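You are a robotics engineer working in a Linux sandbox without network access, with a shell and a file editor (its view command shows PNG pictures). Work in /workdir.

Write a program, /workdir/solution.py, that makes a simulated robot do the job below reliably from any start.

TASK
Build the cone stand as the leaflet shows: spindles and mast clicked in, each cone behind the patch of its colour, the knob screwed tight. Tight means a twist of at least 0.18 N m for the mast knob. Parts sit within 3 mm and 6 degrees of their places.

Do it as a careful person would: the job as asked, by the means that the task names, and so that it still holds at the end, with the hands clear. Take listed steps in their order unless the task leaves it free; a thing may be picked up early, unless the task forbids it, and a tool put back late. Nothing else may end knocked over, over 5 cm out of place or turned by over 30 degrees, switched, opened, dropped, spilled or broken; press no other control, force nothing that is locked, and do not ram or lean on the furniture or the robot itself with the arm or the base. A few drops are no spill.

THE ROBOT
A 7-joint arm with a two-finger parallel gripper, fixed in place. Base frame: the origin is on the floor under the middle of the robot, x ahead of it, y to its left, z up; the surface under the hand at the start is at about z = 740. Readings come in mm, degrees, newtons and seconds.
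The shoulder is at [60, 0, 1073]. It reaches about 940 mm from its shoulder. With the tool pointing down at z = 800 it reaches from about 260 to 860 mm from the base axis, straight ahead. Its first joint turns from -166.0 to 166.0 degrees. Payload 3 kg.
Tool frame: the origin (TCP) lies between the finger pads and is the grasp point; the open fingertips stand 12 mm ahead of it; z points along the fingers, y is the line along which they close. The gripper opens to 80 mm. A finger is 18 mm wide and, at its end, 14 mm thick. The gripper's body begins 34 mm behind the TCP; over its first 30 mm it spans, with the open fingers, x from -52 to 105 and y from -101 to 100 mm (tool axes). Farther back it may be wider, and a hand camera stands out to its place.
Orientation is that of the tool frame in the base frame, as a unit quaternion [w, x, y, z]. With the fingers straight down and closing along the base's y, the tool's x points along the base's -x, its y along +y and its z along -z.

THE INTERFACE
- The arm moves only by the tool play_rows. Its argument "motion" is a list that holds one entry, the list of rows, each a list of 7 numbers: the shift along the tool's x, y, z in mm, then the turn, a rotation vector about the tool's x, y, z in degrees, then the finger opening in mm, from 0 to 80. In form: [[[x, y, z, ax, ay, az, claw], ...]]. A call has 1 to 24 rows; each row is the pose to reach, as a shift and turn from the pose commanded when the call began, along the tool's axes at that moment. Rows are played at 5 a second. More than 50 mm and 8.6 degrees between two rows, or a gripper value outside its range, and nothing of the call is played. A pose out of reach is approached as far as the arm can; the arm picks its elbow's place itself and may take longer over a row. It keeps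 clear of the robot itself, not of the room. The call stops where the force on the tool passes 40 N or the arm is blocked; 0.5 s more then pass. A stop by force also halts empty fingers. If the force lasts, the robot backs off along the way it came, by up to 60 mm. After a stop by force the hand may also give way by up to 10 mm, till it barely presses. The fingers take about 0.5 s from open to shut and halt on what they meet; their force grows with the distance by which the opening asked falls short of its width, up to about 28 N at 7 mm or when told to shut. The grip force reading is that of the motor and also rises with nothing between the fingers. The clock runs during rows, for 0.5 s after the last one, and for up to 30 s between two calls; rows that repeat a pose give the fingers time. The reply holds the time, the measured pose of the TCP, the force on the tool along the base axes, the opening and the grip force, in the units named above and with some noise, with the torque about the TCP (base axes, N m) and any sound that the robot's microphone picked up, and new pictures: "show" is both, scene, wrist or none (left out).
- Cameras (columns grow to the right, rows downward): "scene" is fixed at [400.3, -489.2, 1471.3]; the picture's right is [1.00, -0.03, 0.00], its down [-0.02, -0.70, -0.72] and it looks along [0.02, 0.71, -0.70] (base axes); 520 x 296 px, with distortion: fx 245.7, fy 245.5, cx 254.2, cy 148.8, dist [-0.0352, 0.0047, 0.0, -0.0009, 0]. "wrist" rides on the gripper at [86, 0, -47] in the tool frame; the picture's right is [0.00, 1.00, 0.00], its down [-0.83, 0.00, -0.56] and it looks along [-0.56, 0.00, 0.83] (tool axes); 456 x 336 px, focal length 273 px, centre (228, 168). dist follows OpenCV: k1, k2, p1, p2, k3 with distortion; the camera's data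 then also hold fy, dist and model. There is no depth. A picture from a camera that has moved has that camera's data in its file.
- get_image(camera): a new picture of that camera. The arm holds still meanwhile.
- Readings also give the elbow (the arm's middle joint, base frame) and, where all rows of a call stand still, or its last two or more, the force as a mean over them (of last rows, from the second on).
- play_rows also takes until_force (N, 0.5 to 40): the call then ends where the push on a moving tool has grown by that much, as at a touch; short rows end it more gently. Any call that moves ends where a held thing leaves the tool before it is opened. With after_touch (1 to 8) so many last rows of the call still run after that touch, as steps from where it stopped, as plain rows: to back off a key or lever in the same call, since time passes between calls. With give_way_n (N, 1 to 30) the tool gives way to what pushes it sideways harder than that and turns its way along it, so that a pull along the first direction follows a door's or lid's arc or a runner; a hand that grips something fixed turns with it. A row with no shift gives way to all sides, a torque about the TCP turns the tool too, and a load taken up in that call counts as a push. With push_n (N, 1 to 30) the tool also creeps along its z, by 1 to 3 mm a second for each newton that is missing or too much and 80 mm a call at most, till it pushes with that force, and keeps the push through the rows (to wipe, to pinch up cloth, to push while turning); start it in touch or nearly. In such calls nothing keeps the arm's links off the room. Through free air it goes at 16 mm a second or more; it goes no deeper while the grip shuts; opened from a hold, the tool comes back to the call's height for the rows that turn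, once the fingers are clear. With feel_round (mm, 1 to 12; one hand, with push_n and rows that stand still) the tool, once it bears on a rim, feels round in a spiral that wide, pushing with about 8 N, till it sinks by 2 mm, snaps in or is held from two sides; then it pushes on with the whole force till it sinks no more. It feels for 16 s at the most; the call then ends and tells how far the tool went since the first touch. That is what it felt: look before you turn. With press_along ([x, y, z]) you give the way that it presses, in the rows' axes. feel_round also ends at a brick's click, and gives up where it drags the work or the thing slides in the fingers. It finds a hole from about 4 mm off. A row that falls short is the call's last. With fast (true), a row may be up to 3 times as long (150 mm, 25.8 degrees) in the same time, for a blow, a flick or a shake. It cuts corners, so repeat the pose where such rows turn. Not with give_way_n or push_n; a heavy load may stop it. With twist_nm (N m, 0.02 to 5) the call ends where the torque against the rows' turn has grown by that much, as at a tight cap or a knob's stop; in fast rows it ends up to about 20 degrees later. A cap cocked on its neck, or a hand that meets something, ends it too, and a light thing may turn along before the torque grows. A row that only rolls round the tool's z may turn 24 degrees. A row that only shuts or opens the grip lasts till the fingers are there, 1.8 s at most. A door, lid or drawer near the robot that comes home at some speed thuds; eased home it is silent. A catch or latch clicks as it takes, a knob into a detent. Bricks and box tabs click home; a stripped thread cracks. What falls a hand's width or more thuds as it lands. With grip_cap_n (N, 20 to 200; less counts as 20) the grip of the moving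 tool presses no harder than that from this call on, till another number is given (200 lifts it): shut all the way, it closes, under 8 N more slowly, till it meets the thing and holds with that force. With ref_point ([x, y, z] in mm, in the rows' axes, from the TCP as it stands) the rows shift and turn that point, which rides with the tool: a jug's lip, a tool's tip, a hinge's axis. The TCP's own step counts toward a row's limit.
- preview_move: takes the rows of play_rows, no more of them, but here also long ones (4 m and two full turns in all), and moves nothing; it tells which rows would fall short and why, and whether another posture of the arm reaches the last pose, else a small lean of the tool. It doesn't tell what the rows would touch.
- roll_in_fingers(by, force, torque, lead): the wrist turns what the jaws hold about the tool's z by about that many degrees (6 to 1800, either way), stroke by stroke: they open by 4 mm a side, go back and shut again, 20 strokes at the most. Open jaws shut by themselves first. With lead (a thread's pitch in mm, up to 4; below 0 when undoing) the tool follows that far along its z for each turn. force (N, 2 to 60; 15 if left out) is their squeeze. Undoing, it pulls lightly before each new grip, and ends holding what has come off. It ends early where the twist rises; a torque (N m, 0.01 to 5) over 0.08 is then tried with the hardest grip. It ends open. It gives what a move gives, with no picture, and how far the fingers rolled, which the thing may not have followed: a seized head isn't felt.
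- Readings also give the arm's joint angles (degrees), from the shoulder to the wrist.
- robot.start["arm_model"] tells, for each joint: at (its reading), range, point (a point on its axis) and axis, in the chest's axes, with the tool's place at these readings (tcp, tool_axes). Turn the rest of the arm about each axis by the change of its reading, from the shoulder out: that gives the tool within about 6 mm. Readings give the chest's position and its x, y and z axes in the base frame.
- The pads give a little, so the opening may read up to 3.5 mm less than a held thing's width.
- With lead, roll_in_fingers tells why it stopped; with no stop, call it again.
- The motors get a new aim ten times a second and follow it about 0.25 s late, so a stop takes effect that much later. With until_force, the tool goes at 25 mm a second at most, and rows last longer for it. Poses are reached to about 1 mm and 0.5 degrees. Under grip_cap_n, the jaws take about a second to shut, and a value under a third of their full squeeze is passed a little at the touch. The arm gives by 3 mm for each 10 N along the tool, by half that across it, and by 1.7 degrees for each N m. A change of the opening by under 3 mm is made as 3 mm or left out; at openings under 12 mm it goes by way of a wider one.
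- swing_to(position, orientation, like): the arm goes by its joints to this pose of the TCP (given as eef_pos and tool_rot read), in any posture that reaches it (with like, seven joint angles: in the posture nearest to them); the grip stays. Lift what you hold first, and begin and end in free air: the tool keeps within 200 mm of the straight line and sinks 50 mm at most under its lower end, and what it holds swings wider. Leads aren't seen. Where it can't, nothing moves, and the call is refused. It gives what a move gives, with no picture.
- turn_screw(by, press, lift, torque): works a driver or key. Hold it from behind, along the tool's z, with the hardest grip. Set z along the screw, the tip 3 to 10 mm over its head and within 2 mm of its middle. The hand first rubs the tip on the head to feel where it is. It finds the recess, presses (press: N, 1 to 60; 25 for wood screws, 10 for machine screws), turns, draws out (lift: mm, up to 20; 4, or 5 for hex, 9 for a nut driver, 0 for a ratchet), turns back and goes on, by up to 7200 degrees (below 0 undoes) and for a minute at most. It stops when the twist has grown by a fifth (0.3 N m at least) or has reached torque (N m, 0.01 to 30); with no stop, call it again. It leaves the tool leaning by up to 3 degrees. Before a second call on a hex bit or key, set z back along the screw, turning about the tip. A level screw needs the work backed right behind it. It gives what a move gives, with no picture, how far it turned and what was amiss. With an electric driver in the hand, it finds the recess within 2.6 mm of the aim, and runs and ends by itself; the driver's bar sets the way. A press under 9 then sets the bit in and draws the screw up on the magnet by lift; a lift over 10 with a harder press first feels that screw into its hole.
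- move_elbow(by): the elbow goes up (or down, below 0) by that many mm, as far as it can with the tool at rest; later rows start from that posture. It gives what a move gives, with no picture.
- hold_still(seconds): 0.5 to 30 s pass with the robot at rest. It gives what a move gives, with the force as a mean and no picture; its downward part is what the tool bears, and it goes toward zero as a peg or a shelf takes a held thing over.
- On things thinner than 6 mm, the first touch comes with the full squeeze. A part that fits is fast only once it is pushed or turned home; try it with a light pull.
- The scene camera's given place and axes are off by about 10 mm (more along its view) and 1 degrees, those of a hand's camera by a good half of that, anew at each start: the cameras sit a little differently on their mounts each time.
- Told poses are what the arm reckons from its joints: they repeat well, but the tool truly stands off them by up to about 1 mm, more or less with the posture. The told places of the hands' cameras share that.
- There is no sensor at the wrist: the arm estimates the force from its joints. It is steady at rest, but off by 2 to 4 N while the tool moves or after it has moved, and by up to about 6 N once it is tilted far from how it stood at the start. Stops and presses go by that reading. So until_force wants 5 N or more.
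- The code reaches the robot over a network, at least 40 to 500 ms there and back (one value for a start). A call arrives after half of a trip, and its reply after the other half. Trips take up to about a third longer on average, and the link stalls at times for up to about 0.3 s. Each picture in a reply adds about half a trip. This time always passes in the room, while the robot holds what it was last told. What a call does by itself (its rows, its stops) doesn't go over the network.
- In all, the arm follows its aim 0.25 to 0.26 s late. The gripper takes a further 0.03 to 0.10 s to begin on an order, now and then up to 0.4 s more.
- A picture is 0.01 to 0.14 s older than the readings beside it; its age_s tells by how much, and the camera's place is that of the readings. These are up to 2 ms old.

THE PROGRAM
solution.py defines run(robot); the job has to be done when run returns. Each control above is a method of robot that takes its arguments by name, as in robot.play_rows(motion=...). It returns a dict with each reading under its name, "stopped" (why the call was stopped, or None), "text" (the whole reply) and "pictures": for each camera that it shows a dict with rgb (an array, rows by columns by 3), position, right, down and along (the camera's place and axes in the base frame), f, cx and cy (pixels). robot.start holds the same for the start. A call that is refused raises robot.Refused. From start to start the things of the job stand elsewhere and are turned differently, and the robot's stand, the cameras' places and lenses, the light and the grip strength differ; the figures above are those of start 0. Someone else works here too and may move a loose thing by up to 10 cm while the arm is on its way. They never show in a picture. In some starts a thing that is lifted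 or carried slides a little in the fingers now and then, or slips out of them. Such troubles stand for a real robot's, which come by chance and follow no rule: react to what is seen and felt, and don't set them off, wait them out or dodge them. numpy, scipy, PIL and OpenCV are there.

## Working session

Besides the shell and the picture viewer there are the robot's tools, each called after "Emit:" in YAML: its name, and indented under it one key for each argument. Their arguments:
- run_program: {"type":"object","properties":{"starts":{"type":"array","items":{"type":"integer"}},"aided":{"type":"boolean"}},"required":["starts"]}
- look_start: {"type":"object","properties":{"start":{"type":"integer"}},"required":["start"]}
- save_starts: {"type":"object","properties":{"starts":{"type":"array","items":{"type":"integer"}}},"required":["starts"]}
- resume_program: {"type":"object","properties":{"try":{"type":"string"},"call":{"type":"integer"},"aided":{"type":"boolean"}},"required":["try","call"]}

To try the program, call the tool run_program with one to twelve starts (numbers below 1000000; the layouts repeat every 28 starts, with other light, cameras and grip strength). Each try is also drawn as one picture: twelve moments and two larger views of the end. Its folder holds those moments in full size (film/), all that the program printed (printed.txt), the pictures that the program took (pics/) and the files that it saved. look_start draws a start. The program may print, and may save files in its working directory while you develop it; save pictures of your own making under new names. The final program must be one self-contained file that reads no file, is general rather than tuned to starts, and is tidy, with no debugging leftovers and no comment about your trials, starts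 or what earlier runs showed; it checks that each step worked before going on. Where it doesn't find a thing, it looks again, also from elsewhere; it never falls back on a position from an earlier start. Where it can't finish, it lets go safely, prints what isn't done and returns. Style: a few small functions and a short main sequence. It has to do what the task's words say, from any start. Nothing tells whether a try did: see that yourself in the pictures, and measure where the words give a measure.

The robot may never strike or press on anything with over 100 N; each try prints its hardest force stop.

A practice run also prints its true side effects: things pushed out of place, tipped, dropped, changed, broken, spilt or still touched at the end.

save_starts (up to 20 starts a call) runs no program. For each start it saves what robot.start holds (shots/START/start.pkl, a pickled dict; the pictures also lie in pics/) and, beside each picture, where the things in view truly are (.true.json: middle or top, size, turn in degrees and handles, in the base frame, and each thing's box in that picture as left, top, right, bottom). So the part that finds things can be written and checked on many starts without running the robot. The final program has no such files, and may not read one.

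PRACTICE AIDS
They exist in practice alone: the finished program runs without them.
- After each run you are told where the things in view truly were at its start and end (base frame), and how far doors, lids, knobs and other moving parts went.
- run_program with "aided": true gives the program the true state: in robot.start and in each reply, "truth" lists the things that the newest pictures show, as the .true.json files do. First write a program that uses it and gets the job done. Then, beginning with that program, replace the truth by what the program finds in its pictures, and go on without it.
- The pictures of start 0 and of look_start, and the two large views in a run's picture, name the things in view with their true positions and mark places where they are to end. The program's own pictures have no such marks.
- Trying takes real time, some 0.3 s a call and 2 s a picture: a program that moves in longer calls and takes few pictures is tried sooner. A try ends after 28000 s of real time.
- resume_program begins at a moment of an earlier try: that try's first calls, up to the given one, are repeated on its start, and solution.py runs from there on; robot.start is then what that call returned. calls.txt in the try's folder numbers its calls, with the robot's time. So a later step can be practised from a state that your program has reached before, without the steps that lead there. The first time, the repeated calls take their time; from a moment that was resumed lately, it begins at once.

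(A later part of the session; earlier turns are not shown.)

```bash
cd /workdir && cat src/a_geometry.py src/b_parts.py src/c_vision.py
```

```text
"""Builds the cone stand: spindles, dishes, holders, cones, mast, guide bar and knob.

Every thing is a few simple solids. The hand camera finds it by colour and measures it by
fitting the solids' edges; the same solids keep the hand clear of it. Units: mm, degrees, N.
"""
from collections import namedtuple
from dataclasses import dataclass, replace
from functools import lru_cache

import cv2
import numpy as np
from scipy.spatial.transform import Rotation

UP = np.array([0., 0., 1.])
SHOULDER = np.array([60., 0., 1073.])
TABLE = 740.


class Trouble(Exception):
    """A step did not work; it may be tried again."""


class Lost(Trouble):
    """A part is not where it was thought to be."""

    def __init__(self, part):
        super().__init__(f'the {part.kind.name} is not where it was')
        self.part = part


# ---------------------------------------------------------------- frames

def frame(place=(0, 0, 0), turn=(0, 0, 0)):
    """A rigid frame from a place and a rotation vector."""
    result = np.eye(4)
    result[:3, :3] = cv2.Rodrigues(np.radians(np.array(turn, float)))[0]
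    result[:3, 3] = place
    return result


def spin(angle):
    return frame(turn=(0, 0, angle))


def raised(pose, height):
    return frame(UP * height) @ pose


def to_world(pose, points):
    return np.asarray(points) @ pose[:3, :3].T + pose[:3, 3]


def to_local(pose, points):
    return (np.asarray(points) - pose[:3, 3]) @ pose[:3, :3]


def length(vectors):
    return np.linalg.norm(vectors, axis=-1)


def heading(vector):
    return np.degrees(np.arctan2(vector[1], vector[0]))


def bearing(place):
    return heading(place[:2] - SHOULDER[:2])


def radius_of(place):
    return length(place[:2] - SHOULDER[:2])


def tilt_of(pose):
    """The angle between a frame's z and the vertical."""
    return np.degrees(np.arccos(np.clip(pose[2, 2], -1, 1)))


def hand_pose(place, yaw, tilt=0):
    """The tool pointing down, then leaning by tilt towards yaw, the way that its camera looks."""
    return frame(place, (0, 0, yaw)) @ frame(turn=(0, 180 - tilt, 0))


# ---------------------------------------------------------------- shapes

Solid = namedtuple('Solid', 'round low high a b x y')


def peg(low, high, radius, top_radius=None, x=0):
    return Solid(True, low, high, radius, top_radius or radius, x, 0)


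def box(low, high, long, wide, x=0, y=0):
    return Solid(False, low, high, long / 2, wide / 2, x, y)


def distance(solids, points):
    """How far points lie outside the solids; negative inside."""
    nearest = np.full(points.shape[:-1], np.inf)
    for s in solids:
        x, y, z = abs(points[..., 0] - s.x), abs(points[..., 1] - s.y), points[..., 2]
        if s.round:
            side = np.hypot(x, y) - s.a - (s.b - s.a) * np.clip((z - s.low) / (s.high - s.low), 0, 1)
        else:
            side = np.maximum(x - s.a, y - s.b)
        nearest = np.minimum(nearest, np.maximum(side, np.maximum(s.low - z, z - s.high)))
    return nearest


def rim(s, z, step):
    """Points round a solid at height z, about step apart, and the tangents there."""
    if s.round:
        radius = np.interp(z, (s.low, s.high), (s.a, s.b))
        angles = np.linspace(0, 2 * np.pi, 6 + int(2 * np.pi * radius / step), endpoint=False)
        way = np.c_[np.cos(angles), np.sin(angles), 0 * angles]
        return radius * way + (s.x, s.y, z), way[:, [1, 0, 2]] * (-1, 1, 0)
    ends = corners(s, z)
    return joined(segment(ends[k - 1], ends[k], step) for k in range(4))


def corners(s, z):
    return np.array([(s.x + i * s.a, s.y + j * s.b, z) for i, j in ((1, 1), (-1, 1), (-1, -1), (1, -1))])


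def segment(start, end, step):
    count = 1 + int(length(end - start) / step)
    shares = (np.arange(count)[:, None] + .5) / count
    return start + shares * (end - start), np.tile((end - start) / length(end - start), (count, 1))


def joined(pieces):
    return tuple(np.concatenate(part) for part in zip(*pieces))


def edges(s, eye, step):
    """The rims and the sides of a solid as seen from eye: points and tangents."""
    if s.round:
        towards = eye[:2] - (s.x, s.y)
        radius = s.a + (s.b - s.a) * (eye[2] - s.low) / (s.high - s.low)
        angles = np.radians(heading(towards)) + np.arccos(np.clip(radius / length(towards), -1, 1)) * np.array([-1, 1])
        way = np.c_[np.cos(angles), np.sin(angles), 0 * angles]
        sides = zip(s.a * way + (s.x, s.y, s.low), s.b * way + (s.x, s.y, s.high))
    else:
        sides = zip(corners(s, s.low), corners(s, s.high))
    return joined([rim(s, s.low, step), rim(s, s.high, step)] + [segment(a, b, step) for a, b in sides])


@lru_cache(maxsize=None)
def skin(solids):
    """Points all over the solids."""
    points = []
    for s in solids:
        step = max(5, min(s.a + s.b, s.high - s.low) / 15)
        points += [rim(s, z, step)[0] for z in np.linspace(s.low, s.high, 2 + int((s.high - s.low) / step))]
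        xs, ys = (np.linspace(-half, half, 2 + int(2 * half / step)) for half in (s.b if s.round else s.a, s.b))
        top = np.array([(s.x + x, s.y + y, s.high) for x in xs for y in ys])
        points.append(top[distance([s], top) < .01])
    return np.concatenate(points)


# ---------------------------------------------------------------- the things

@dataclass(frozen=True)
class Kind:
    name: str
    colour: object       # what the first solid looks like: a word, or (hue, spread, least saturation)
    solids: tuple
    marks: tuple = ()    # holes and prints on faces that look up
    stand: tuple = ()    # the wooden fixture in which it waits on its board
    repeat: int = 0      # the turn about its axis after which it is the same; 0 if round
    rests: tuple = (0,)  # the tilts at which it may lie
    grip: float = 0      # where it is held, above its foot
    width: float = 0     # how thick it is there
    seat: float = 0      # the height of its foot in the finished stand
    entry: float = 0     # how far above its seat it meets its hole or pin
    slack: float = 0     # how far it may be left to slide home by itself


SLOTS = (-118, -48, 48, 118)
PATCHES = tuple(box(14, 14, 32.2, 14.2, x, -38.9) for x in SLOTS)
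BASE = Kind('base', 'white',
            (box(0, 14, 300.2, 97.9), box(14, 39.6, 22.5, 22.5), *(peg(14, 29, 10.7, x=x) for x in SLOTS)),
            (box(39.7, 39.7, 13, 13), *(peg(29.2, 29.2, 4.4, x=x) for x in SLOTS), *PATCHES),
            repeat=360, grip=33, width=22.6)
SPINDLE = Kind('spindle', 'thin', (peg(0, 80, 4),), stand=(peg(0, 21, 10.9),),
               rests=(0, 90), grip=68, width=8, seat=14, entry=16)
DISH = Kind('dish', 'dark', (peg(0, 8.7, 28),), (peg(1.7, 1.7, 4.2),),
            grip=5.5, width=56, seat=30, entry=64, slack=48)
HOLDER = Kind('holder', (16, 8, .5), (peg(0, 35, 14.5, 10.6),), (peg(35, 35, 4.4),),
              rests=(0, 96), grip=25, width=25, seat=33, entry=61, slack=45)
CONE = Kind('cone', None, (peg(13.7, 90, 25.7, 18.2), peg(0, 13.7, 21), peg(90, 100, 9.1)), (peg(100, 100, 6.9),),
            rests=(0, 95), grip=80, width=40, seat=33, entry=61, slack=21)
MAST = Kind('mast', 'thin', (box(0, 165, 12.1, 12.1), box(165, 176.5, 7.8, 7.8), peg(176.5, 184.5, 2.5)),
            stand=(box(0, 28, 29.5, 29.5),), repeat=90, rests=(0, 90), grip=155, width=12, seat=14, entry=26)
BAR = Kind('guide bar', (178, 16, .35), (box(0, 12, 260, 18),),
           (box(12, 12, 9.1, 9.1), *(peg(12, 12, 5, x=x) for x in SLOTS)),
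           repeat=180, grip=7, width=18, seat=179, entry=20)
KNOB = Kind('knob', (357, 9, .5), (peg(9.5, 19.7, 14.4), peg(0, 9.5, 9)), grip=19, width=29, seat=192, entry=7)
LEAFLET = Kind('leaflet', 'white', (box(0, 297, 3, 420),))
BOARD_HEIGHT = 8
WOOD = (32, 13, .25)
TIGHT = .26  # N m for the knob, with a margin over the 0.18 asked for


class Thing:
    """A thing at a pose; its origin is the middle of its foot."""

    def __init__(self, kind, pose, in_stand=False):
        self.kind, self.pose, self.in_stand = kind, pose, in_stand

    @property
    def solids(self):
        return self.kind.solids + (self.kind.stand if self.in_stand else ())

    @property
    def middle(self):
        return to_world(self.pose, UP * max(s.high for s in self.solids) / 2)

    def points(self):
        return to_world(self.pose, skin(self.solids))

    def distance(self, points):
        return distance(self.solids, to_local(self.pose, points))


def fingers(gap):
    """The two fingers at an opening, in the tool's frame."""
    return tuple(box(low, high, 18, thick, y=side * (gap + thick) / 2)
                 for side in (-1, 1) for low, high, thick in ((-8, 12.5, 14), (-34, -8, 26)))


PALM = (box(-100, -34, 64, 202), box(-100, -34, 158, 70, x=27), box(-260, -100, 110, 110))


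# ---------------------------------------------------------------- seeing

CELL = 2.
GAMMA = 2.2


class Camera:
    """What all pictures share: how the camera sits off its told mount, and its white."""

    def __init__(self):
        self.error = np.eye(4)
        self.white = np.ones(3, np.float32)


class View:
    """One picture of the hand camera."""

    def __init__(self, picture, camera, tool, gap):
        self.rgb, self.camera, self.tool, self.gap = picture['rgb'], camera, tool, gap
        self.image = self.rgb.astype(np.float32)
        self.told = frame(picture['position'])
        self.told[:3, :3] = Rotation.from_matrix(np.c_[picture['right'], picture['down'], picture['along']]).as_matrix()
        self.f, self.centre = picture['f'], np.array([picture['cx'], picture['cy']]) - .5

    @property
    def pose(self):
        return self.told @ self.camera.error

    def project(self, points):
        seen = to_local(self.pose, points)
        return self.f * seen[..., :2] / np.maximum(seen[..., 2:], 1) + self.centre

    def free(self):
        """The pixels that the fingers leave free."""
        mask = np.zeros(self.rgb.shape[:2], np.uint8)
        mask[3:-3, 3:-3] = 1
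        for s in fingers(self.gap):
            s = s._replace(a=s.a + 2, b=s.b + 1)
            ends = to_world(self.tool, np.r_[corners(s, s.low), corners(s, s.high + 2)])
            cv2.fillConvexPoly(mask, cv2.convexHull(self.project(ends).astype(np.int32)), 0)
        return mask

    def shows(self, points):
        return sample(self.free(), self.project(points)[None])[0] > 0

    def likeness(self, colour):
        """How much each pixel looks like the colour, from 0 to 1."""
        if colour == 'thin':
            ground = cv2.medianBlur(self.rgb, 31).astype(np.float32)
            return ramp(length(self.image - ground) / (length(ground) + 30), .08, .2)
        balanced = cv2.GaussianBlur(self.image, (0, 0), .8) / self.camera.white
        hue, saturation, value = cv2.split(cv2.cvtColor(balanced, cv2.COLOR_RGB2HSV))
        value /= np.percentile(value[::4, ::4], 90)
        green = (balanced[..., 1] - balanced[..., 0]) / (balanced[..., 1] + 1)
        if colour == 'white':
            return ramp(saturation, .3, .2) * ramp(value, .45, .65) * ramp(green, .05, .02)
        if colour == 'dark':
            return ramp(saturation, .4, .25) * ramp(value, .7, .5)
        if colour == 'board':
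            return ramp(green, .015, .04) * ramp(saturation, .35, .28) * ramp(value, .25, .4)
        middle, spread, least = colour
        return ramp(abs((hue - middle + 180) % 360 - 180), 1.5 * spread, .75 * spread) * ramp(saturation, least - .1, least + .05)


def ramp(values, nothing, full):
    return np.clip((values - nothing) / (full - nothing), 0, 1)


def sample(image, pixels, how=cv2.INTER_NEAREST):
    return cv2.remap(image, pixels.astype(np.float32), None, how)


def hidden(points, eye, things, start=.8):
    """Which points the things hide from eye."""
    way = (eye - points) / length(eye - points)[:, None]
    rays = points + way * (start + np.linspace(0, 1, 40) ** 1.7 * 180)[:, None, None]
    covered = np.zeros(len(points), bool)
    for thing in things:
        if thing.distance(rays[::3, ::5]).min() < 25:
            covered |= (thing.distance(rays) < -.1).any(0)
    return covered


def outline(thing, view, others):
    """The edges of a thing that a view should show: points and tangents in the thing's frame."""
    eye = view.pose[:3, 3]
    local = to_local(thing.pose, eye)
    step = max(2.5, length(eye - thing.middle) / 70)
    pieces = [(edges(s, local, step * (1 + max(s.a, s.b) / 50)), .8) for s in thing.solids]
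    pieces += [(rim(s, s.high, step), 10) for s in thing.kind.marks if local[2] > s.high + .25 * length(local)]
    points, tangents = joined(piece for piece, _ in pieces)
    start = np.concatenate([np.full(len(piece[0]), start) for piece, start in pieces])
    keep = view.shows(to_world(thing.pose, points))
    if keep.any():
        world = to_world(thing.pose, points[keep])
        world += (start[keep] - .8)[:, None] * (eye - world) / length(eye - world)[:, None]
        keep[keep] = ~hidden(world, eye, [thing, *others])
    return points[keep], tangents[keep]


def nearest_edges(view, points, tangents, span):
    """Looks across each model edge for the picture's edge: where it is, its normal, whether there is one."""
    pixels = view.project(points)
    along = view.project(points + .1 * tangents) - pixels
    normals = along[:, ::-1] * (1, -1) / (length(along)[:, None] + 1e-9)
    steps = np.arange(-span - 1.5, span + 1.6, .25)
    profile = sample(view.image, pixels[:, None] + normals[:, None] * steps[:, None], cv2.INTER_CUBIC).clip(0)
    light = profile ** GAMMA
    slope, steps = length(light[:, 4:] - light[:, :-4]), steps[2:-2]
    slope /= GAMMA * (profile.mean((1, 2))[:, None] + 10) ** (GAMMA - 1)
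    peak = slope >= cv2.dilate(slope, np.ones((1, 7)))
    best = np.argmax(peak * np.sqrt(slope) * np.exp(-(steps / span) ** 2) * (abs(steps) <= span), axis=1)
    strength = slope[np.arange(len(best)), best]
    weights = (abs(steps - steps[best, None]) <= 1) * np.maximum(slope - strength[:, None] / 2, 0) + 1e-9
    return pixels + normals * ((weights @ steps) / weights.sum(1))[:, None], normals, (strength > 8) & (best > 0)


def misfit(view, points, pixels, normals, axes):
    """Edge distances in pixels, and how they change as the thing moves about axes or the camera on its mount."""
    seen = to_local(view.pose, points)
    pull = view.f / seen[:, 2:] * np.c_[normals, -(normals * seen[:, :2]).sum(1) / seen[:, 2]]
    push = pull @ view.pose[:3, :3].T @ axes[:3, :3]
    change = np.c_[push, np.radians(np.cross(to_local(axes, points), push)), -pull, -np.radians(np.cross(seen, pull))]
    return ((view.project(points) - pixels) * normals).sum(1), change


def fit(thing, views, others, doubt, spans=(5, 3, 2), axes=None, mount=(0,) * 6):
    """Moves a thing onto its edges in the views; returns the share of its edges that are then met.

    doubt says how far it may be off along and about axes (upright ones at its middle if left out),
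    mount the same for the camera on its mount.
    """
    axes = frame(thing.middle) if axes is None else axes
    start, camera = np.linalg.inv(axes) @ thing.pose, views[0].camera
    error, scale, moved = camera.error, np.r_[doubt, mount], np.zeros(12)
    others = [other for other in others if other is not thing]
    views = [view for view in views if view.shows(thing.points()[::7]).mean() > .15]
    for stage, span in enumerate(spans):
        if stage in (0, len(spans) - 1):
            models = [(view, *outline(thing, view, others)) for view in views]
            models = [model for model in models if len(model[1]) > 7]
        if not models:
            return 0
        found = [nearest_edges(view, to_world(thing.pose, points), tangents @ thing.pose[:3, :3].T, span)
                 for view, points, tangents in models]
        there = np.concatenate([edge[2] for edge in found])
        for _ in range(4):
            off, change = joined(misfit(view, to_world(thing.pose, points), *edge[:2], axes)
                                 for (view, points, _), edge in zip(models, found))
            weights, change = there / (1 + (off / (span / 4)) ** 2) / 2, change * scale
            moved -= np.linalg.solve(change.T * weights @ change + np.eye(12), change.T @ (weights * off) + moved)
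            shifts = (moved * scale).reshape(4, 3)
            thing.pose, camera.error = axes @ frame(*shifts[:2]) @ start, error @ frame(*shifts[2:])
    leeway = np.concatenate([np.full(len(points), .5 + .35 * view.f / length(view.pose[:3, 3] - thing.middle))
                             for view, points, _ in models])
    return np.sum(there & (abs(off) < leeway)) / (len(off) + 8)


class Tally:
    """What the views agree on: how much each place over a square of the table looks like a colour."""

    def __init__(self, views, colour, centre, radius):
        self.views, self.corner, self.size = views, np.asarray(centre)[:2] - radius, int(2 * radius / CELL)
        self.maps = [np.dstack([view.likeness(colour), np.ones_like(view.image[..., 0])]) * view.free()[..., None]
                     for view in views]

    def level(self, z):
        total = np.zeros((self.size, self.size, 2), np.float32)
        for view, both in zip(self.views, self.maps):
            lens = np.array([[view.f, 0, view.centre[0]], [0, view.f, view.centre[1]], [0, 0, 1]])
            plane = np.array([[CELL, 0, self.corner[0]], [0, CELL, self.corner[1]], [0, 0, z], [0, 0, 1]])
            total += cv2.warpPerspective(both, lens @ np.linalg.inv(view.pose)[:3] @ plane, total.shape[:2],
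                                         flags=cv2.INTER_LINEAR | cv2.WARP_INVERSE_MAP)
        return total[..., 0] / np.maximum(total[..., 1], 1.5)

    def guesses(self, kind, tilt, ground, most):
        """The likeliest poses of a thing that lies at this tilt."""
        body = kind.solids[:1]
        rest = frame(turn=(0, tilt, 0))
        rest[:3, 3] -= to_world(rest, skin(body)).mean(0) * (1, 1, 0)
        rest[2, 3] += ground - to_world(rest, skin(kind.solids))[:, 2].min()
        points = to_world(rest, skin(body))
        heights = np.interp((.3, .6, .9), (0, 1), (points[:, 2].min(), points[:, 2].max()))
        levels = [self.level(z) for z in heights]
        radius = length(points[:, :2]).max()
        cells = np.arange(-int(radius / CELL) - 7, int(radius / CELL) + 8) * CELL
        grid = np.stack(np.meshgrid(cells, cells, heights), -1)
        yaws = np.arange(0, 180, np.clip(600 / radius, 4, 15)) if tilt or radius > 50 else [0]
        best, best_yaw = np.zeros_like(levels[0]), np.zeros_like(levels[0])
        for yaw in yaws:
            outside = distance(body, to_local(spin(yaw) @ rest, grid))
            inner, ring = outside < 0, (outside > 4) & (outside < 12)
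            kernel = (inner / inner.sum() - ring / ring.sum()).astype(np.float32)
            score = sum(cv2.filter2D(level, -1, kernel[..., k]) for k, level in enumerate(levels))
            best_yaw[score > best], best = yaw, np.maximum(best, score)
        peaks = np.argwhere((best > .2) & (best == cv2.dilate(best, np.ones((15, 15)))))
        for row, column in sorted(peaks, key=lambda peak: -best[tuple(peak)])[:most]:
            place = np.r_[self.corner + CELL * np.array([column, row]), 0]
            turns = (0, 180) if tilt or kind.repeat == 360 else (0, 30, 60) if kind.repeat == 90 else (0,)
            for turn in turns:
                yield best[row, column], frame(place, (0, 0, best_yaw[row, column] + turn)) @ rest
```

```bash
cd /workdir && cat src/d_scene.py src/e_arm.py
```

```text
# ---------------------------------------------------------------- the scene

BASE_DOUBT = (10, 10, 5, 0, 0, 5)
MOUNT_DOUBT = (6, 6, 6, 1, 1, 1)
WORK_RADIUS = 980


def colours_at(views, spots):
    """The colours of spots in all views that show them, each with its brightest channel at one."""
    colours = np.concatenate([sample(view.image, view.project(spots)[None])[0][view.shows(spots)] for view in views])
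    if not len(colours):
        return np.ones((1, 3), np.float32)
    colours = colours[colours.max(1) <= max(250, np.percentile(colours.max(1), 20))]
    return colours / (colours.max(1, keepdims=True) + 1e-3)


def overlap(one, other):
    """Whether two things take up the same place."""
    return min(other.distance(one.middle), one.distance(other.middle)) < 3 or (other.distance(one.points()) < -2).mean() > .1


def turned_about_middle(thing, turn):
    return frame(thing.middle, turn) @ frame(-thing.middle) @ thing.pose


class Scene:
    """What is known to be on the table."""

    def __init__(self):
        self.camera = Camera()
        self.base, self.table = None, TABLE
        self.boards, self.fixed, self.loose = [], [], []
        self.mounted = []  # pairs of a part and its pose on the base
        self.missing = []  # the kind of each part that has yet to be found

    def things(self, without=None):
        """Everything that stands higher than the boards."""
        for part, seat in self.mounted:
            part.pose = self.base.pose @ seat
        everything = [self.base, *self.fixed, *self.loose, *(part for part, _ in self.mounted)]
        return [thing for thing in everything if thing is not None and thing is not without]

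    def ground(self, points, margin=0):
        """The height of the table or the board under points."""
        flat = points * (1, 1, 0) + UP * (self.table + BOARD_HEIGHT / 2)
        on_board = np.any([board.distance(flat) < margin for board in self.boards] + [flat[..., 2] < 0], axis=0)
        return self.table + BOARD_HEIGHT * on_board

    def find_base(self, views, centre, radius, mount=(0,) * 6):
        """Finds the plate by its outline, and by its patches which way round it stands."""
        plate, error = replace(BASE, solids=BASE.solids[:1], marks=(), repeat=180), self.camera.error
        patches = [(patch.x, patch.y, patch.high) for patch in PATCHES]
        for _, pose in Tally(views, 'white', centre, radius).guesses(plate, 0, self.table, 3):
            base = Thing(plate, pose)
            fit(base, views, self.things(self.base), BASE_DOUBT, (20, 14, 10, 7, 5), mount=mount)
            ways = base.pose, base.pose @ spin(180)
            base = Thing(BASE, min(ways, key=lambda way: colours_at(views, to_world(way, patches)).min(1).mean()))
            if fit(base, views, self.things(self.base), BASE_DOUBT, (5, 3, 2, 2), mount=mount) > .4:
                self.base = base
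                return True
            self.camera.error = error
        return False

    def learn_colours(self, views):
        """Takes white from the base; returns the kind of cone that belongs behind each patch."""
        def colour(spots):
            return np.median(colours_at(views, to_world(self.base.pose, spots)), axis=0)

        self.camera.white = colour([(x, y, 14) for x in range(-130, 131, 20) for y in (-22, 25, 38)])
        cones = {}
        for patch in PATCHES:
            paint = colour([(patch.x + x, patch.y, 14) for x in (-9, 0, 9)]) / self.camera.white
            hue, saturation, _ = cv2.cvtColor(paint[None, None], cv2.COLOR_RGB2HSV)[0, 0]
            cones[patch.x] = replace(CONE, colour=(hue + 3, 12, .3) if saturation > .15 else 'white')
        return cones

    def find_boards(self, views, radius):
        tally = Tally(views, 'board', self.base.middle, radius)
        green = (tally.level(self.table + BOARD_HEIGHT) > .4).astype(np.uint8)
        green = cv2.morphologyEx(green, cv2.MORPH_OPEN, np.ones((4, 4)))
        for contour in cv2.findContours(green, cv2.RETR_EXTERNAL, cv2.CHAIN_APPROX_NONE)[0]:
            middle, size, yaw = cv2.minAreaRect(contour)
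            place = np.r_[tally.corner + CELL * np.array(middle), self.table]
            if cv2.contourArea(contour) * CELL ** 2 > 15000 and radius_of(place) < WORK_RADIUS:
                kind = Kind('board', 'board', (box(0, BOARD_HEIGHT, *(CELL * np.array(size))),))
                self.boards.append(Thing(kind, frame(place, (0, 0, yaw))))

    def find_leaflet(self, views, radius):
        """Finds the leaflet, a white sheet that leans back, so that the hand can keep off it."""
        tally, best = Tally(views, 'white', self.base.middle, radius), .42
        heights = np.array([15, 60, 105, 150])
        levels = [cv2.resize(tally.level(self.table + z), None, fx=.25, fy=.25, interpolation=cv2.INTER_AREA) for z in heights]
        cells = np.arange(-33, 34) * 4 * CELL
        grid = np.stack(np.meshgrid(cells, cells, heights), -1)
        places = tally.corner + 4 * CELL * (np.dstack(np.indices(levels[0].shape)[::-1]) + .4)
        near = np.min([length(places - thing.middle[:2]) for thing in self.things()], axis=0) < 280
        for yaw in bearing(self.base.middle) + np.arange(-60, 91, 3):
            lean = spin(yaw) @ frame(turn=(0, 30, 0))
            behind, across, _ = np.moveaxis(to_local(lean, grid), -1, 0)
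            sheet = (abs(behind) < 10) & (abs(across) < 205)
            around = (abs(behind) < 10) & (abs(abs(across) - 230) < 15) | (abs(behind + 35) < 10) & (abs(across) < 205) & (heights < 30)
            kernel = (sheet / sheet.sum() - around / around.sum()).astype(np.float32)
            score = sum(cv2.filter2D(level, -1, kernel[..., k]) for k, level in enumerate(levels))
            leaflet = Thing(LEAFLET, frame((*places[near][score[near].argmax()], self.table)) @ lean)
            if score[near].max() > best and all(leaflet.distance(thing.points()).min() > 10 for thing in (self.base, *self.loose)):
                best, self.fixed = score[near].max(), [leaflet]

    def measure(self, thing, views, spans=(3, 2, 2)):
        """Fits a loose thing; if it lies about level, it is put on the table or a board."""
        others, lean = self.things(thing), 0 if thing.in_stand else 5
        quality = fit(thing, views, others, (3, 3, 3, lean, lean, 10), spans)
        tilt, axis = tilt_of(thing.pose), np.cross(UP, thing.pose[:3, 2])
        rest = min(thing.kind.rests, key=lambda rest: abs(rest - tilt))
        if abs(rest - tilt) > 6:
            return quality
        thing.pose = turned_about_middle(thing, axis / (length(axis) + 1e-9) * (rest - tilt))
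        height = thing.points()[:, 2].min() - self.table
        thing.pose = raised(thing.pose, min((-height, BOARD_HEIGHT - height), key=abs))
        return fit(thing, views, others, (3, 3, .3, 0, 0, 5), (3, 2))

    def examine(self, thing, views):
        """Measures a thing from a rough guess; a dish may also lean on the edge of a board."""
        fit(thing, views, self.things(thing), (8, 8, 3, 0, 0, 15), (10, 7, 5))
        starts, results = [thing.pose], []
        if thing.kind is DISH and np.ptp(self.ground(thing.points())) > 0:
            middle = np.r_[thing.middle[:2], self.table + BOARD_HEIGHT + 4]
            starts += [frame(middle, 15 * spin(angle)[:3, 0]) @ frame(-4.4 * UP) for angle in range(0, 360, 45)]
        for thing.pose in starts:
            results.append((self.measure(thing, views), thing.pose))
        quality, thing.pose = max(results, key=lambda result: result[0])
        return quality

    def confirm(self, thing, views, doubt=(3, 3, .3, 0, 0, 3), beside=()):
        """Corrects a thing's pose from new views; tells whether they show it there."""
        before = thing.pose
        if fit(thing, views, [*self.things(thing), *beside], doubt, (8, 5, 3, 2)) > .45:
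            return True
        thing.pose = before
        return False

    def guesses(self, kind, tilt, views, centre, radius, most):
        """Things that might be there, with their votes; a part that waits upright is told by its wooden stand."""
        in_stand = bool(kind.stand) and not tilt
        sign = replace(kind, solids=kind.stand, colour=WOOD) if in_stand else kind
        for vote, pose in Tally(views, sign.colour, centre, radius).guesses(sign, tilt, self.table + BOARD_HEIGHT - 1, most):
            thing = Thing(kind, pose, in_stand)
            placed = self.ground(thing.middle) > self.table if in_stand else radius_of(thing.middle) < WORK_RADIUS
            if placed and not any(overlap(thing, other) for other in self.things()):
                yield vote, thing

    def find(self, kind, views, centre, radius):
        """Takes up the missing parts of a kind that the views show."""
        tried, count = [], self.missing.count(kind)
        for tilt in kind.rests:
            if sum(quality > .65 for quality, _, _ in tried) < count:
                most = count + (30 if kind.stand and not tilt else 5)
                tried += [(self.examine(thing, views), vote, thing)
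                          for vote, thing in self.guesses(kind, tilt, views, centre, radius, most)]
        for quality, _, thing in sorted(tried, key=lambda entry: -entry[0] - entry[1] / 2):
            if kind in self.missing and quality > .5 and not any(overlap(thing, other) for other in self.things()):
                self.missing.remove(kind)
                self.loose.append(thing)

    def find_missing(self, views, centre, radius):
        for kind in dict.fromkeys(self.missing):
            self.find(kind, views, centre, radius)

    def forget(self, part):
        self.loose = [thing for thing in self.loose if thing is not part]
        self.mounted = [pair for pair in self.mounted if pair[0] is not part]
        self.missing.append(part.kind)


# ---------------------------------------------------------------- moving

REACH = 712


def stretch(pose):
    """How far the arm has to stretch from its shoulder to its wrist for a pose of the tool."""
    to_wrist = pose[:3, 3] - 207 * pose[:3, 2] - SHOULDER
    along = to_wrist @ pose[:3, 2]
    return np.hypot(along, length(to_wrist - along * pose[:3, 2]) - 88)


def polar(pose):
    """A pose of the tool as the arm has it: radius, bearing, height, roll, lean sideways and lean inwards."""
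    azimuth = bearing(pose[:3, 3])
    local = spin(-azimuth) @ frame(SHOULDER * (-1, -1, 0)) @ pose
    axis = np.cross(-UP, local[:3, 2])
    lean = axis / (length(axis) + 1e-9) * (180 - tilt_of(local))
    roll = (heading((frame(turn=-lean) @ local)[:3, 1]) + 45) % 360 - 135
    return np.array([local[0, 3], azimuth, local[2, 3], roll, lean[0], lean[1]])


def from_polar(radius, azimuth, height, roll=0, sideways=0, inwards=0):
    return (frame(SHOULDER * (1, 1, 0), (0, 0, azimuth)) @ frame((radius, 0, height), (sideways, inwards, 0))
            @ hand_pose((0, 0, 0), roll))


def within_reach(pose):
    """The pose, drawn in towards the robot as far as the arm needs."""
    values = polar(pose)
    while stretch(pose) > REACH + 2 and values[0] > 300:
        values[0] -= 2
        pose = from_polar(*values)
    return pose


def row(start, end):
    """The shift and the turn from one pose to another, along the first one's axes."""
    step = np.linalg.inv(start) @ end
    return np.r_[step[:3, 3], Rotation.from_matrix(step[:3, :3]).as_rotvec(degrees=True)]


def way(start, end, stride=44):
    """Poses that lead round the robot from start to end, each a row's step from the last."""
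    first, last = polar(start), polar(end)
    rough = [from_polar(*values) for values in np.linspace(first, last, 7)]
    steps = np.array([row(a, b) for a, b in zip(rough, rough[1:])])
    count = 1 + int(6 * max(length(steps[:, :3]).max(), 6 * length(steps[:, 3:]).max()) / stride)
    return [from_polar(*values) for values in np.linspace(first, last, count + 1)[1:]]


class Arm:
    """The arm with its hand and its camera, and what the hand holds."""

    def __init__(self, robot, camera):
        self.robot, self.camera = robot, camera
        self.opening, self.held, self.in_hand, self.clicked = 80, None, None, False
        self.take(robot.start)

    def take(self, reply):
        """Takes in the readings of a reply, and notices if the held part has gone."""
        self.reply, self.gap, self.stopped = reply, reply['finger_gap'], reply['stopped']
        self.pose = frame(reply['eef_pos'])
        self.pose[:3, :3] = Rotation.from_quat(np.roll(reply['tool_rot'], -1)).as_matrix()
        self.clicked |= 'snap' in str(reply.get('heard'))
        if self.held:
            part = self.held
            part.pose = self.pose @ self.in_hand
            if self.gap < part.kind.width / 2:
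                self.held = None
                raise Lost(part)

    def play(self, poses, **options):
        rows = [[*map(float, row(self.pose, pose)), float(self.opening)] for pose in poses]
        self.take(self.robot.play_rows(motion=[rows], **options))

    def go(self, target):
        """Moves through free air."""
        for attempt in range(6):
            miss = row(self.pose, target)
            if max(length(miss[:3]), 2 * length(miss[3:])) < (4 if attempt else 1):
                return
            poses = way(self.pose, target)[:23]
            self.play(poses + poses[-1:])
            if self.stopped:
                raise Trouble(f'the arm was stopped: {self.stopped}')
        raise Trouble('the arm does not get there')

    def settle(self, target, tip=(0, 0, 0)):
        """Takes out the last error at a point that rides with the tool."""
        for _ in range(4):
            if length(to_world(self.pose, tip) - to_world(target, tip)) > .35:
                self.play([target] * 2)

    def feel(self, target, force=7):
        """Moves slowly to a pose; tells whether the hand met something on the way."""
        stride = max(1.5, length(row(self.pose, target)[:3]) / 20)
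        self.play(way(self.pose, target, stride)[:23] + [target], until_force=force)
        return bool(self.stopped)

    def push(self, force, **options):
        """Pushes straight down, then eases off."""
        self.play([self.pose] * 10, push_n=force, press_along=[float(-v) for v in self.pose[2, :3]], **options)
        self.play([raised(self.pose, .3 * max(0, self.reply['wrist_force'][2] - 2))] * 2)

    def rise(self, height):
        self.go(within_reach(raised(self.pose, height)))

    def open(self, opening):
        self.opening = opening
        self.play([self.pose] * 2)

    def look(self):
        self.play([self.pose] * 2, show='wrist')
        return View(self.reply['pictures']['wrist'], self.camera, self.pose, self.gap)
```

```bash
cd /workdir && cat src/f_plan.py src/g_look.py src/h_skills.py src/i_main.py tail_dbg.py
```

```text
# ---------------------------------------------------------------- planning

TILTS = (0, -10, 10, -20, 20, -30, 30, -40, 40, -45, 45, -50, 50, 55, -60, 60, 65, -75, 80, -95, 95)
RISE = 45   # how far the hand rises to be clear of a part, or to draw it out of its stand
PLAY = 12   # how much wider than a part the fingers open
HOVER = 12  # how far above its entry a part is looked at

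# hold: the tool in the part's frame; seat: the part's pose when it is home; drop: how far above that it is let go
Grasp = namedtuple('Grasp', 'cost part hold seat drop')


class Room:
    """The space that the things leave free."""

    def __init__(self, scene, without=None):
        self.scene = scene
        self.cloud = np.concatenate([np.zeros((0, 3)), *(thing.points() for thing in scene.things(without))])

    def beside(self, pose, solids):
        """How far solids at a pose stay from the things."""
        lowest = to_world(pose, skin(solids))[:, 2].min()
        near = self.cloud[(self.cloud[:, 2] > lowest - 20) & (length(self.cloud[:, :2] - pose[:2, 3]) < 280)]
        return distance(solids, to_local(pose, near)).min(initial=20)

    def below(self, pose, solids):
        """How far solids at a pose stay above the table and the boards."""
        points = to_world(pose, skin(solids))
        return (points[:, 2] - self.scene.ground(points, 3)).min()

    def crowding(self, pose, gap):
        """What it costs to have the hand there; infinite if it would touch something."""
        palm = min(self.beside(pose, PALM), self.below(pose, PALM)) - 2
        clearance = min(palm, self.beside(pose, fingers(gap)))
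        return 3 * ramp(clearance, 12, 0) if clearance > 1.5 else np.inf


def strain(pose, rise):
    """What it costs the arm to take a pose and to rise from it; infinite if it cannot."""
    reach = max(stretch(pose), stretch(raised(pose, rise)))
    if reach > REACH:
        return np.inf
    roll, sideways, inwards = polar(pose)[3:]
    lean = (np.hypot(sideways, inwards) + abs(sideways) + max(inwards, 0)) / 16
    return 3 * ramp(reach, 680, REACH) + ((roll - 45) / 135) ** 2 + lean if -100 < roll < 190 else np.inf


def holds(part, tilt, shifts):
    """The tool poses in a part's frame that close the fingers on it along a level line."""
    first = 0 if part.kind.repeat else heading(part.pose[2, :3])
    for yaw in first + np.arange(0, 360, part.kind.repeat or 15):
        for shift in shifts:
            hold = hand_pose((shift, 0, part.kind.grip), yaw, tilt)
            across, along = (part.pose @ hold)[2, 1:3]
            if abs(across) < .06 and along < -.3:
                yield hold


def picking(room, part, hold):
    """The cost of a hold, and the hold with the fingertips lifted clear of the ground."""
    gap, pose = part.kind.width + PLAY, part.pose @ hold
    pose = raised(pose, max(0, 1.5 - room.below(pose, fingers(gap))))
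    on_pad = to_local(pose, (part.pose @ hold)[:3, 3])
    if abs(on_pad[0]) > 8 or on_pad[2] > 10.5 or distance(PALM, to_local(pose, part.points())).min() < 2:
        return np.inf, hold
    return strain(pose, RISE) + room.crowding(pose, gap) + abs(hold[0, 3]) / 20, np.linalg.inv(part.pose) @ pose


def placing(room, kind, hold, seat, mounting):
    """The cost of bringing a part that is so held to a seat, and how far above it the part is let go."""
    best = np.inf, 0
    entry, slack = (kind.entry, kind.slack) if mounting else (0, 0)
    for drop in np.arange(0, slack + 1, 3):
        pose = raised(seat @ hold, drop)
        cost = strain(pose, entry + HOVER - drop) + drop / 12
        if cost < best[0] and room.below(pose, fingers(kind.width)) > .5:
            best = min(best, (cost + room.crowding(pose, kind.width + PLAY), drop))
    return best


def plan(scene, part, seat, shifts=(0,), mounting=True):
    """The cheapest way to take a part and bring it to a seat; its cost is infinite if there is none."""
    room, kind = Room(scene, part), part.kind
    best = Grasp(np.inf, part, None, seat, 0)
    seats = [seat @ spin(turn) for turn in range(0, 360, kind.repeat or 15)] if tilt_of(seat) < 1 else [seat]
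    for tilt in (0,) if mounting and kind is KNOB else TILTS:
        options = [picking(room, part, hold) for hold in holds(part, tilt, shifts)
                   if strain(part.pose @ hold, RISE) < best.cost - abs(tilt) / 16 * (len(seats) > 1)]
        cost, hold = min(options, key=lambda option: option[0], default=(np.inf, None))
        for turned in seats:
            if cost < best.cost and cost + strain(turned @ hold, 0) < best.cost:
                more, drop = placing(room, kind, hold, turned, mounting)
                if cost + more < best.cost:
                    best = Grasp(cost + more, part, hold, turned, drop)
    return best


def spare_places(scene, part):
    """Free places on the boards where a part could lie as it does now, the handier ones first."""
    room, options = Room(scene, part), []
    level = raised(part.pose, scene.table + BOARD_HEIGHT - part.points()[:, 2].min())
    for board in scene.boards:
        for spot in to_world(board.pose, [(x, y, 0) for x in range(-120, 121, 30) for y in range(-90, 91, 30)]):
            for turn in (0, -30, 30, -90, 90, 180) if tilt_of(level) > 1 or part.kind.repeat else (0,):
                pose = frame(spot * (1, 1, 0), (0, 0, turn)) @ frame(-part.middle * (1, 1, 0)) @ level
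                points = to_world(pose, skin(part.kind.solids)[::9])
                if (scene.ground(points, -3) > scene.table).mean() > .85:
                    effort = abs(radius_of(spot) - 600) + .4 * length(spot - part.middle) + .3 * abs(turn)
                    options.append((effort, pose))
    options.sort(key=lambda option: option[0])
    return (pose for _, pose in options if room.beside(pose, part.kind.solids) >= 20)


def plan_detour(scene, part, seat):
    """A way to put a part down where the hand can then take it to its seat."""
    best, home = Grasp(np.inf, part, None, seat, 0), part.pose
    shifts = (-100, -50, 0, 50, 100) if part.kind is BAR else (0,)
    for _, pose in zip(range(24), spare_places(scene, part)):
        part.pose = pose
        onward = plan(scene, part, seat).cost + length((pose - home)[:3, 3]) / 80
        part.pose = home
        if onward < best.cost:
            grasp = plan(scene, part, pose, shifts, mounting=False)
            best = min(best, grasp._replace(cost=grasp.cost + onward), key=lambda option: option.cost)
    return best


# ---------------------------------------------------------------- looking round

def travel(arm, scene, target):
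    """Goes up, across and down to a pose, crossing at the lowest height that clears everything."""
    room, hand = Room(scene), PALM + fingers(max(arm.opening, arm.gap))

    def clear(pose):
        return room.beside(pose, hand) > 14 and (not arm.held or room.beside(pose @ arm.in_hand, arm.held.solids) > 11)

    lowest = max(arm.pose[2, 3], target[2, 3])
    for height in np.arange(lowest, max(lowest + 1, 1180), 20):
        ends = [within_reach(raised(pose, height - pose[2, 3])) for pose in (arm.pose, target)]
        if all(clear(pose) for pose in (ends[0], *way(*ends, 12))):
            break
    for pose in (*ends, target):
        arm.go(pose)


def look_from(arm, scene, poses):
    views = []
    for pose in poses:
        travel(arm, scene, within_reach(pose))
        views.append(arm.look())
    return views


def sweep(arm, scene, shift=0):
    """Pictures of the whole table round the base, from an outer and an inner arc."""
    azimuths = bearing(scene.base.middle) + shift + np.arange(-50, 51, 20)
    return look_from(arm, scene, [*(from_polar(745, azimuth, 1050, 180, 0, -27) for azimuth in azimuths),
                                  *(from_polar(475, azimuth, 1065, 0, 0, 12) for azimuth in azimuths[::-1])])


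def look_round(arm, scene, place, height, rolls=(-60, 20, 100, 180)):
    """Pictures of a place from all sides."""
    radius = np.clip(radius_of(place), 380, 740)
    return look_from(arm, scene, [from_polar(radius, bearing(place), height, roll) for roll in rolls])


def seek_base(arm, scene):
    """Swings the camera over the table, from where the hand is, till the base shows."""
    start, views = bearing(arm.pose[:3, 3]), []
    for turn in (0, 25, 50, -25, -50, 75, 100, -75, 12, 37, -12, -37):
        azimuth = np.clip(start - np.copysign(1, start) * turn, -140, 140)
        views += look_from(arm, scene, [from_polar(665, azimuth, 1090, 180, 0, -27)])
        if scene.find_base(views[-2:], arm.pose[:3, 3], 400, MOUNT_DOUBT):
            return
    raise Trouble('the base is not in sight')


def survey(arm, scene):
    """Finds the base, sets the camera right by it and finds all else; returns the cone for each slot."""
    seek_base(arm, scene)
    views = sweep(arm, scene) + look_round(arm, scene, scene.base.middle, 1025)
    if not scene.find_base(views, scene.base.middle, 220, MOUNT_DOUBT):
        raise Trouble('the base cannot be measured')
    close = look_round(arm, scene, scene.base.middle, 925, (180, 100, 20, -60))
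    fit(scene.base, views + close, [], BASE_DOUBT, (3, 2, 2), mount=MOUNT_DOUBT)
    scene.table = scene.base.pose[2, 3]
    cones = scene.learn_colours(views + close)
    scene.find_boards(views, 650)
    scene.missing = [*cones.values(), MAST, *[HOLDER] * 4, *[SPINDLE] * 4, *[DISH] * 4, BAR, KNOB]
    scene.find_missing(views, scene.base.middle, 650)
    scene.find_leaflet(views, 750)
    return cones


def take_stock(arm, scene, place):
    """Looks again at the things round a place, and farther afield for what is missing."""
    views = look_round(arm, scene, place, 1030)
    for thing in [thing for thing in scene.loose if length((thing.middle - place)[:2]) < 200]:
        if not scene.confirm(thing, views):
            scene.forget(thing)
    scene.find_missing(views, place, 300)
    for shift in (10, -5):
        if scene.missing:
            views += sweep(arm, scene, shift)
            scene.find_missing(views, scene.base.middle, 650)


def follow_base(arm, scene):
    """Finds the base again after it has been moved."""
    views = look_round(arm, scene, scene.base.middle, 1060)
    if not scene.confirm(scene.base, views) and not scene.find_base(views, scene.base.middle, 300):
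        raise Trouble('the base is not in sight')


# ---------------------------------------------------------------- handling

def pick(arm, scene, grasp):
    """Takes a part, after a last look at it, and lifts it."""
    part, expected = grasp.part, grasp.part.middle
    arm.opening = min(80, part.kind.width + PLAY)
    travel(arm, scene, raised(part.pose @ grasp.hold, RISE))
    if not scene.confirm(part, [arm.look()]):
        raise Lost(part)
    if length(part.middle - expected) > 4:
        raise Trouble(f'the {part.kind.name} has shifted')
    pose = part.pose @ grasp.hold
    arm.go(raised(pose, RISE))
    if arm.feel(pose):
        if arm.pose[2, 3] > pose[2, 3] + 2:
            raise Lost(part)
        pose = raised(pose, arm.pose[2, 3] - pose[2, 3] + 1.5)
    arm.settle(pose)
    arm.open(0)
    if not -5 < arm.gap - part.kind.width < 5:
        raise Lost(part)
    scene.loose.remove(part)
    if part.in_stand:
        scene.fixed.append(Thing(replace(part.kind, solids=part.kind.stand), part.pose))
    arm.held, part.in_stand = part, False
    arm.in_hand = np.linalg.inv(arm.pose) @ part.pose
    arm.in_hand[1, 3] -= to_world(arm.in_hand, (grasp.hold[0, 3] * (part.kind is BAR), 0, part.kind.grip))[1]
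    if arm.feel(raised(arm.pose, RISE), 20):
        raise Trouble(f'the {part.kind.name} does not come free')


def measure_in_hand(arm, scene, view):
    """Fits the held part, which may have slid or turned between the fingers."""
    part = arm.held
    quality = fit(part, [view], scene.things(), (2, .4, 2, .7, 3, 1), (8, 5, 3, 2), axes=arm.pose)
    if quality > .35:
        arm.in_hand = np.linalg.inv(arm.pose) @ part.pose
    return quality


def carrying_to(arm, seat, height):
    """The pose of the tool that has the held part so high above a seat."""
    return raised(seat, height) @ np.linalg.inv(arm.in_hand)


def let_go(arm):
    part, arm.held = arm.held, None
    arm.open(min(80, part.kind.width + PLAY))
    return part


def set_down(arm, scene, seat):
    """Puts the held part on a free place."""
    travel(arm, scene, carrying_to(arm, seat, 25))
    measure_in_hand(arm, scene, arm.look())
    arm.go(carrying_to(arm, seat, 12))
    arm.feel(carrying_to(arm, seat, -1), 6)
    part = let_go(arm)
    part.pose = seat
    scene.loose.append(part)
    arm.rise(RISE)


def insert(arm, scene, on_base, drop):
    """Brings the held part over its place on the base and lowers it, feeling for the way in if it bears."""
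    kind = arm.held.kind
    inside = max(drop + 4, kind.entry - 10) if kind is not KNOB else kind.entry + 2
    for _ in range(4):
        travel(arm, scene, carrying_to(arm, scene.base.pose @ on_base, kind.entry + HOVER))
        view = arm.look()
        measure_in_hand(arm, scene, view)
        if not scene.confirm(scene.base, [view], (2, 2, .3, 0, 0, 1), [arm.held]):
            follow_base(arm, scene)
            continue
        seat = scene.base.pose @ on_base
        arm.go(carrying_to(arm, seat, kind.entry + 5))
        arm.settle(carrying_to(arm, seat, kind.entry + 5), arm.in_hand[:3, 3])
        if arm.feel(carrying_to(arm, seat, drop or -1)) and (arm.held.pose - seat)[2, 3] > inside:
            arm.push(8, feel_round=3)
        if (arm.held.pose - seat)[2, 3] <= inside:
            return
    raise Trouble(f'the {kind.name} does not go in')


def press_top(arm, part):
    """Presses a standing part down with the shut fingers till it clicks."""
    top = to_world(part.pose, UP * part.kind.solids[-1].high)
    edge = (np.clip(-30 * arm.pose[2, 0], -7, 7), 0, 12.5)
    above = frame(top + 8 * UP - to_world(arm.pose, edge)) @ arm.pose
    arm.rise(above[2, 3] - arm.pose[2, 3] + 4)
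    arm.open(0)
    arm.go(above)
    arm.feel(raised(above, -10))
    for force in (20, 30, 30):
        if not arm.clicked:
            arm.push(force)
    arm.rise(10)


def screw_tight(arm):
    """Turns the knob till the twist reaches the torque."""
    for _ in range(8):
        arm.take(arm.robot.roll_in_fingers(by=1080, force=15, torque=TIGHT, lead=1))
        if 'torque' in str(arm.stopped):
            return
    raise Trouble('the knob does not get tight')


def is_seated(scene, part, views):
    """Whether the views show a mounted part at its place."""
    others = scene.things(part)
    seen = Thing(part.kind, part.pose)
    quality = fit(seen, views, others, (1.5, 1.5, 3, 2, 2, 2), (4, 3, 2))
    return quality > .4 and length(seen.middle - part.middle) < 3


def mount(arm, scene, grasp):
    """Takes a part, puts it in its place on the base, makes it fast and checks it."""
    part, on_base = grasp.part, np.linalg.inv(scene.base.pose) @ grasp.seat
    pick(arm, scene, grasp)
    arm.clicked = False
    insert(arm, scene, on_base, grasp.drop)
    if part.kind.stand and not arm.clicked:
        arm.push(16)
    scene.mounted.append((part, on_base))
    if part.kind is KNOB:
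        arm.held = None
        screw_tight(arm)
        arm.opening = arm.gap
        arm.open(part.kind.width + PLAY)
    else:
        let_go(arm)
    part.pose = scene.base.pose @ on_base
    if part.kind.stand and not arm.clicked:
        press_top(arm, part)
        if not arm.clicked:
            raise Trouble(f'the {part.kind.name} does not click')
    arm.opening = min(80, part.kind.width + 2 * PLAY) if arm.opening == 0 else arm.opening
    arm.rise(max(20, scene.base.pose[2, 3] + part.kind.seat + part.kind.entry + part.kind.grip + 20 - arm.pose[2, 3], RISE))
    if not is_seated(scene, part, [arm.look()]):
        print('NOT SEATED?')


# ---------------------------------------------------------------- the job

def leaflet_steps(scene, cones):
    """The leaflet's steps, each a list of parts and their places along the base, the farthest first."""
    slots = sorted(SLOTS, key=lambda x: -radius_of(to_world(scene.base.pose, (x, 0, 0))))
    rows = [[(kind, x) for x in slots] for kind in (SPINDLE, DISH, HOLDER)]
    return [*rows, [(cones[x], x) for x in slots], [(MAST, 0)], [(BAR, 0)], [(KNOB, 0)]]


def advance(arm, scene, step):
    """Mounts one part of a step, or else puts one where it can be taken better."""
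    for planner in (plan, plan_detour):
        for kind, x in step:
            seat = scene.base.pose @ frame((x, 0, kind.seat))
            grasps = [planner(scene, part, seat) for part in scene.loose if part.kind is kind]
            grasp = min(grasps, key=lambda grasp: grasp.cost, default=None)
            if grasp and grasp.cost < np.inf:
                if planner is plan:
                    mount(arm, scene, grasp)
                    step.remove((kind, x))
                else:
                    pick(arm, scene, grasp)
                    set_down(arm, scene, grasp.seat)
                return
    raise Trouble(f'no {step[0][0].name} can be brought to its place')


def recover(arm, scene, trouble):
    """Frees the hand and takes stock after something went wrong."""
    if arm.held:
        raise trouble
    place = trouble.part.middle if isinstance(trouble, Lost) else arm.pose[:3, 3]
    if isinstance(trouble, Lost):
        scene.forget(trouble.part)
    arm.open(max(arm.opening, min(80, arm.gap + PLAY)))
    arm.rise(RISE)
    take_stock(arm, scene, place)


def work_off(arm, scene, step):
    setbacks = 0
    while step:
        try:
            advance(arm, scene, step)
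        except Trouble as trouble:
            setbacks += 1
            if setbacks > 5:
                raise
            print(f'Trying again: {trouble}.')
            recover(arm, scene, trouble)


def run(robot):
    scene = Scene()
    arm = Arm(robot, scene.camera)
    steps = []
    try:
        steps = leaflet_steps(scene, survey(arm, scene))
        if scene.missing:
            take_stock(arm, scene, scene.base.middle)
        for step in steps:
            work_off(arm, scene, step)
        print('The cone stand is built.')
    except (Trouble, robot.Refused) as trouble:
        print(f'Stopped: {trouble}. Not done:', ', '.join(kind.name for step in steps for kind, _ in step) or 'everything')


# ================= development logging =================
import pickle, time, sys, traceback
np.set_printoptions(precision=1, suppress=True, linewidth=200)
LOG, EV, G = [], open('ev.txt', 'w'), {'n': 0, 'truth': [], 'tag': 'survey'}
NM = {'base': 'cone stand base', 'dish': 'cone dish', 'holder': 'cone holder', 'cone': 'overlock cone', 'spindle': 'spindle', 'mast': 'square mast', 'guide bar': 'thread guide bar', 'knob': 'mast knob'}
def ev(*a): print(f"[{G['n']}]", *a, file=EV, flush=True)
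def vs(t):
    T = [x for x in G['truth'] if x['name'] == NM.get(t.kind.name)]
    if not T: return ''
    x = min(T, key=lambda x: length(x['centre'] - t.middle))
    return f"true{x['centre'] - t.middle} T{x['tilt']}" if length(x['centre'] - t.middle) < 120 else ''
def pk(t): return (t.kind.name, t.kind.colour, [tuple(s) for s in t.kind.solids], t.pose, t.in_stand)
_take = Arm.take
def take(self, r):
    G['n'] += 1; G['arm'] = self
    if 'truth' in r and r.get('pictures'): G['truth'] = r['truth']
    if r.get('stopped') or r.get('heard'): ev('   ', str(r.get('stopped'))[:70], r.get('heard') or '', r['eef_pos'], 'F', r['wrist_force'], 'gap', r['finger_gap'])
    _take(self, r)
Arm.take = take
_look = Arm.look
def look(self):
    v = _look(self); r = self.reply; sc = G.get('scene')
    LOG.append(dict(n=G['n'], tag=G['tag'], pic=r['pictures']['wrist'], truth=r.get('truth'), tool=self.pose, gap=self.gap, error=self.camera.error, white=self.camera.white,
                    things=[pk(t) for t in sc.things()] if sc else [], held=pk(self.held) if self.held else None, boards=[pk(t) for t in sc.boards] if sc else []))
    return v
Arm.look = look
_fit = fit
def fit(thing, views, *a, **k):
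    m, R = thing.middle, thing.pose; q = _fit(thing, views, *a, **k); who = sys._getframe(1).f_code.co_name
    if who in ('confirm', 'measure_in_hand', 'is_seated', 'survey'):
        ax = k.get('axes', np.eye(4))
        ev(' ', who, thing.kind.name, f'#{len(LOG)-1} q{q:.2f}', (thing.middle - m) @ ax[:3, :3], Rotation.from_matrix(thing.pose[:3, :3] @ R[:3, :3].T).as_rotvec(degrees=True) @ ax[:3, :3], vs(thing))
    return q
_pick = pick
def pick(arm, scene, g):
    a, p = polar(g.part.pose @ g.hold), raised(g.seat @ g.hold, g.drop); b = polar(p); G['tag'] = g.part.kind.name
    ev(f"{g.part.kind.name.upper()} t={arm.reply['t']} at{g.part.middle} T{tilt_of(g.part.pose):.0f} c{g.cost:.1f} tilt{180-tilt_of(g.hold):.0f} r{a[0]:.0f}/{a[3]:.0f}>{b[0]:.0f}/{b[3]:.0f} s{stretch(g.part.pose@g.hold):.0f}/{stretch(p):.0f} d{g.drop:.0f}", np.round(arm.reply['joint angles']))
    _pick(arm, scene, g); ev('  gap', arm.gap)
pick.__name__ = 'pick'
_push = Arm.push
def push(self, force, **k):
    z = self.pose[:3, 3].copy(); _push(self, force, **k); ev('  push', force, k, self.pose[:3, 3] - z, 'F after', self.reply['wrist_force'], 'clicked', self.clicked)
Arm.push = push
_insert = insert
def insert(arm, scene, on_base, drop):
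    _insert(arm, scene, on_base, drop); ev('  in', (arm.held.pose - scene.base.pose @ on_base)[:3, 3], arm.reply['wrist_force'])
_init = Scene.__init__
def init(self): _init(self); G['scene'] = self
Scene.__init__ = init
_print = print
def print(*a, **k):
    if 'file' not in k: _print(f"[{G['n']}] ##", *a, file=EV, flush=True)
    _print(*a, **k)
_run = run
def run(robot):
    try: _run(robot)
    finally: pickle.dump(LOG, open('log.pkl', 'wb')); ev('end', G['arm'].reply['t'], round(time.process_time()))
```

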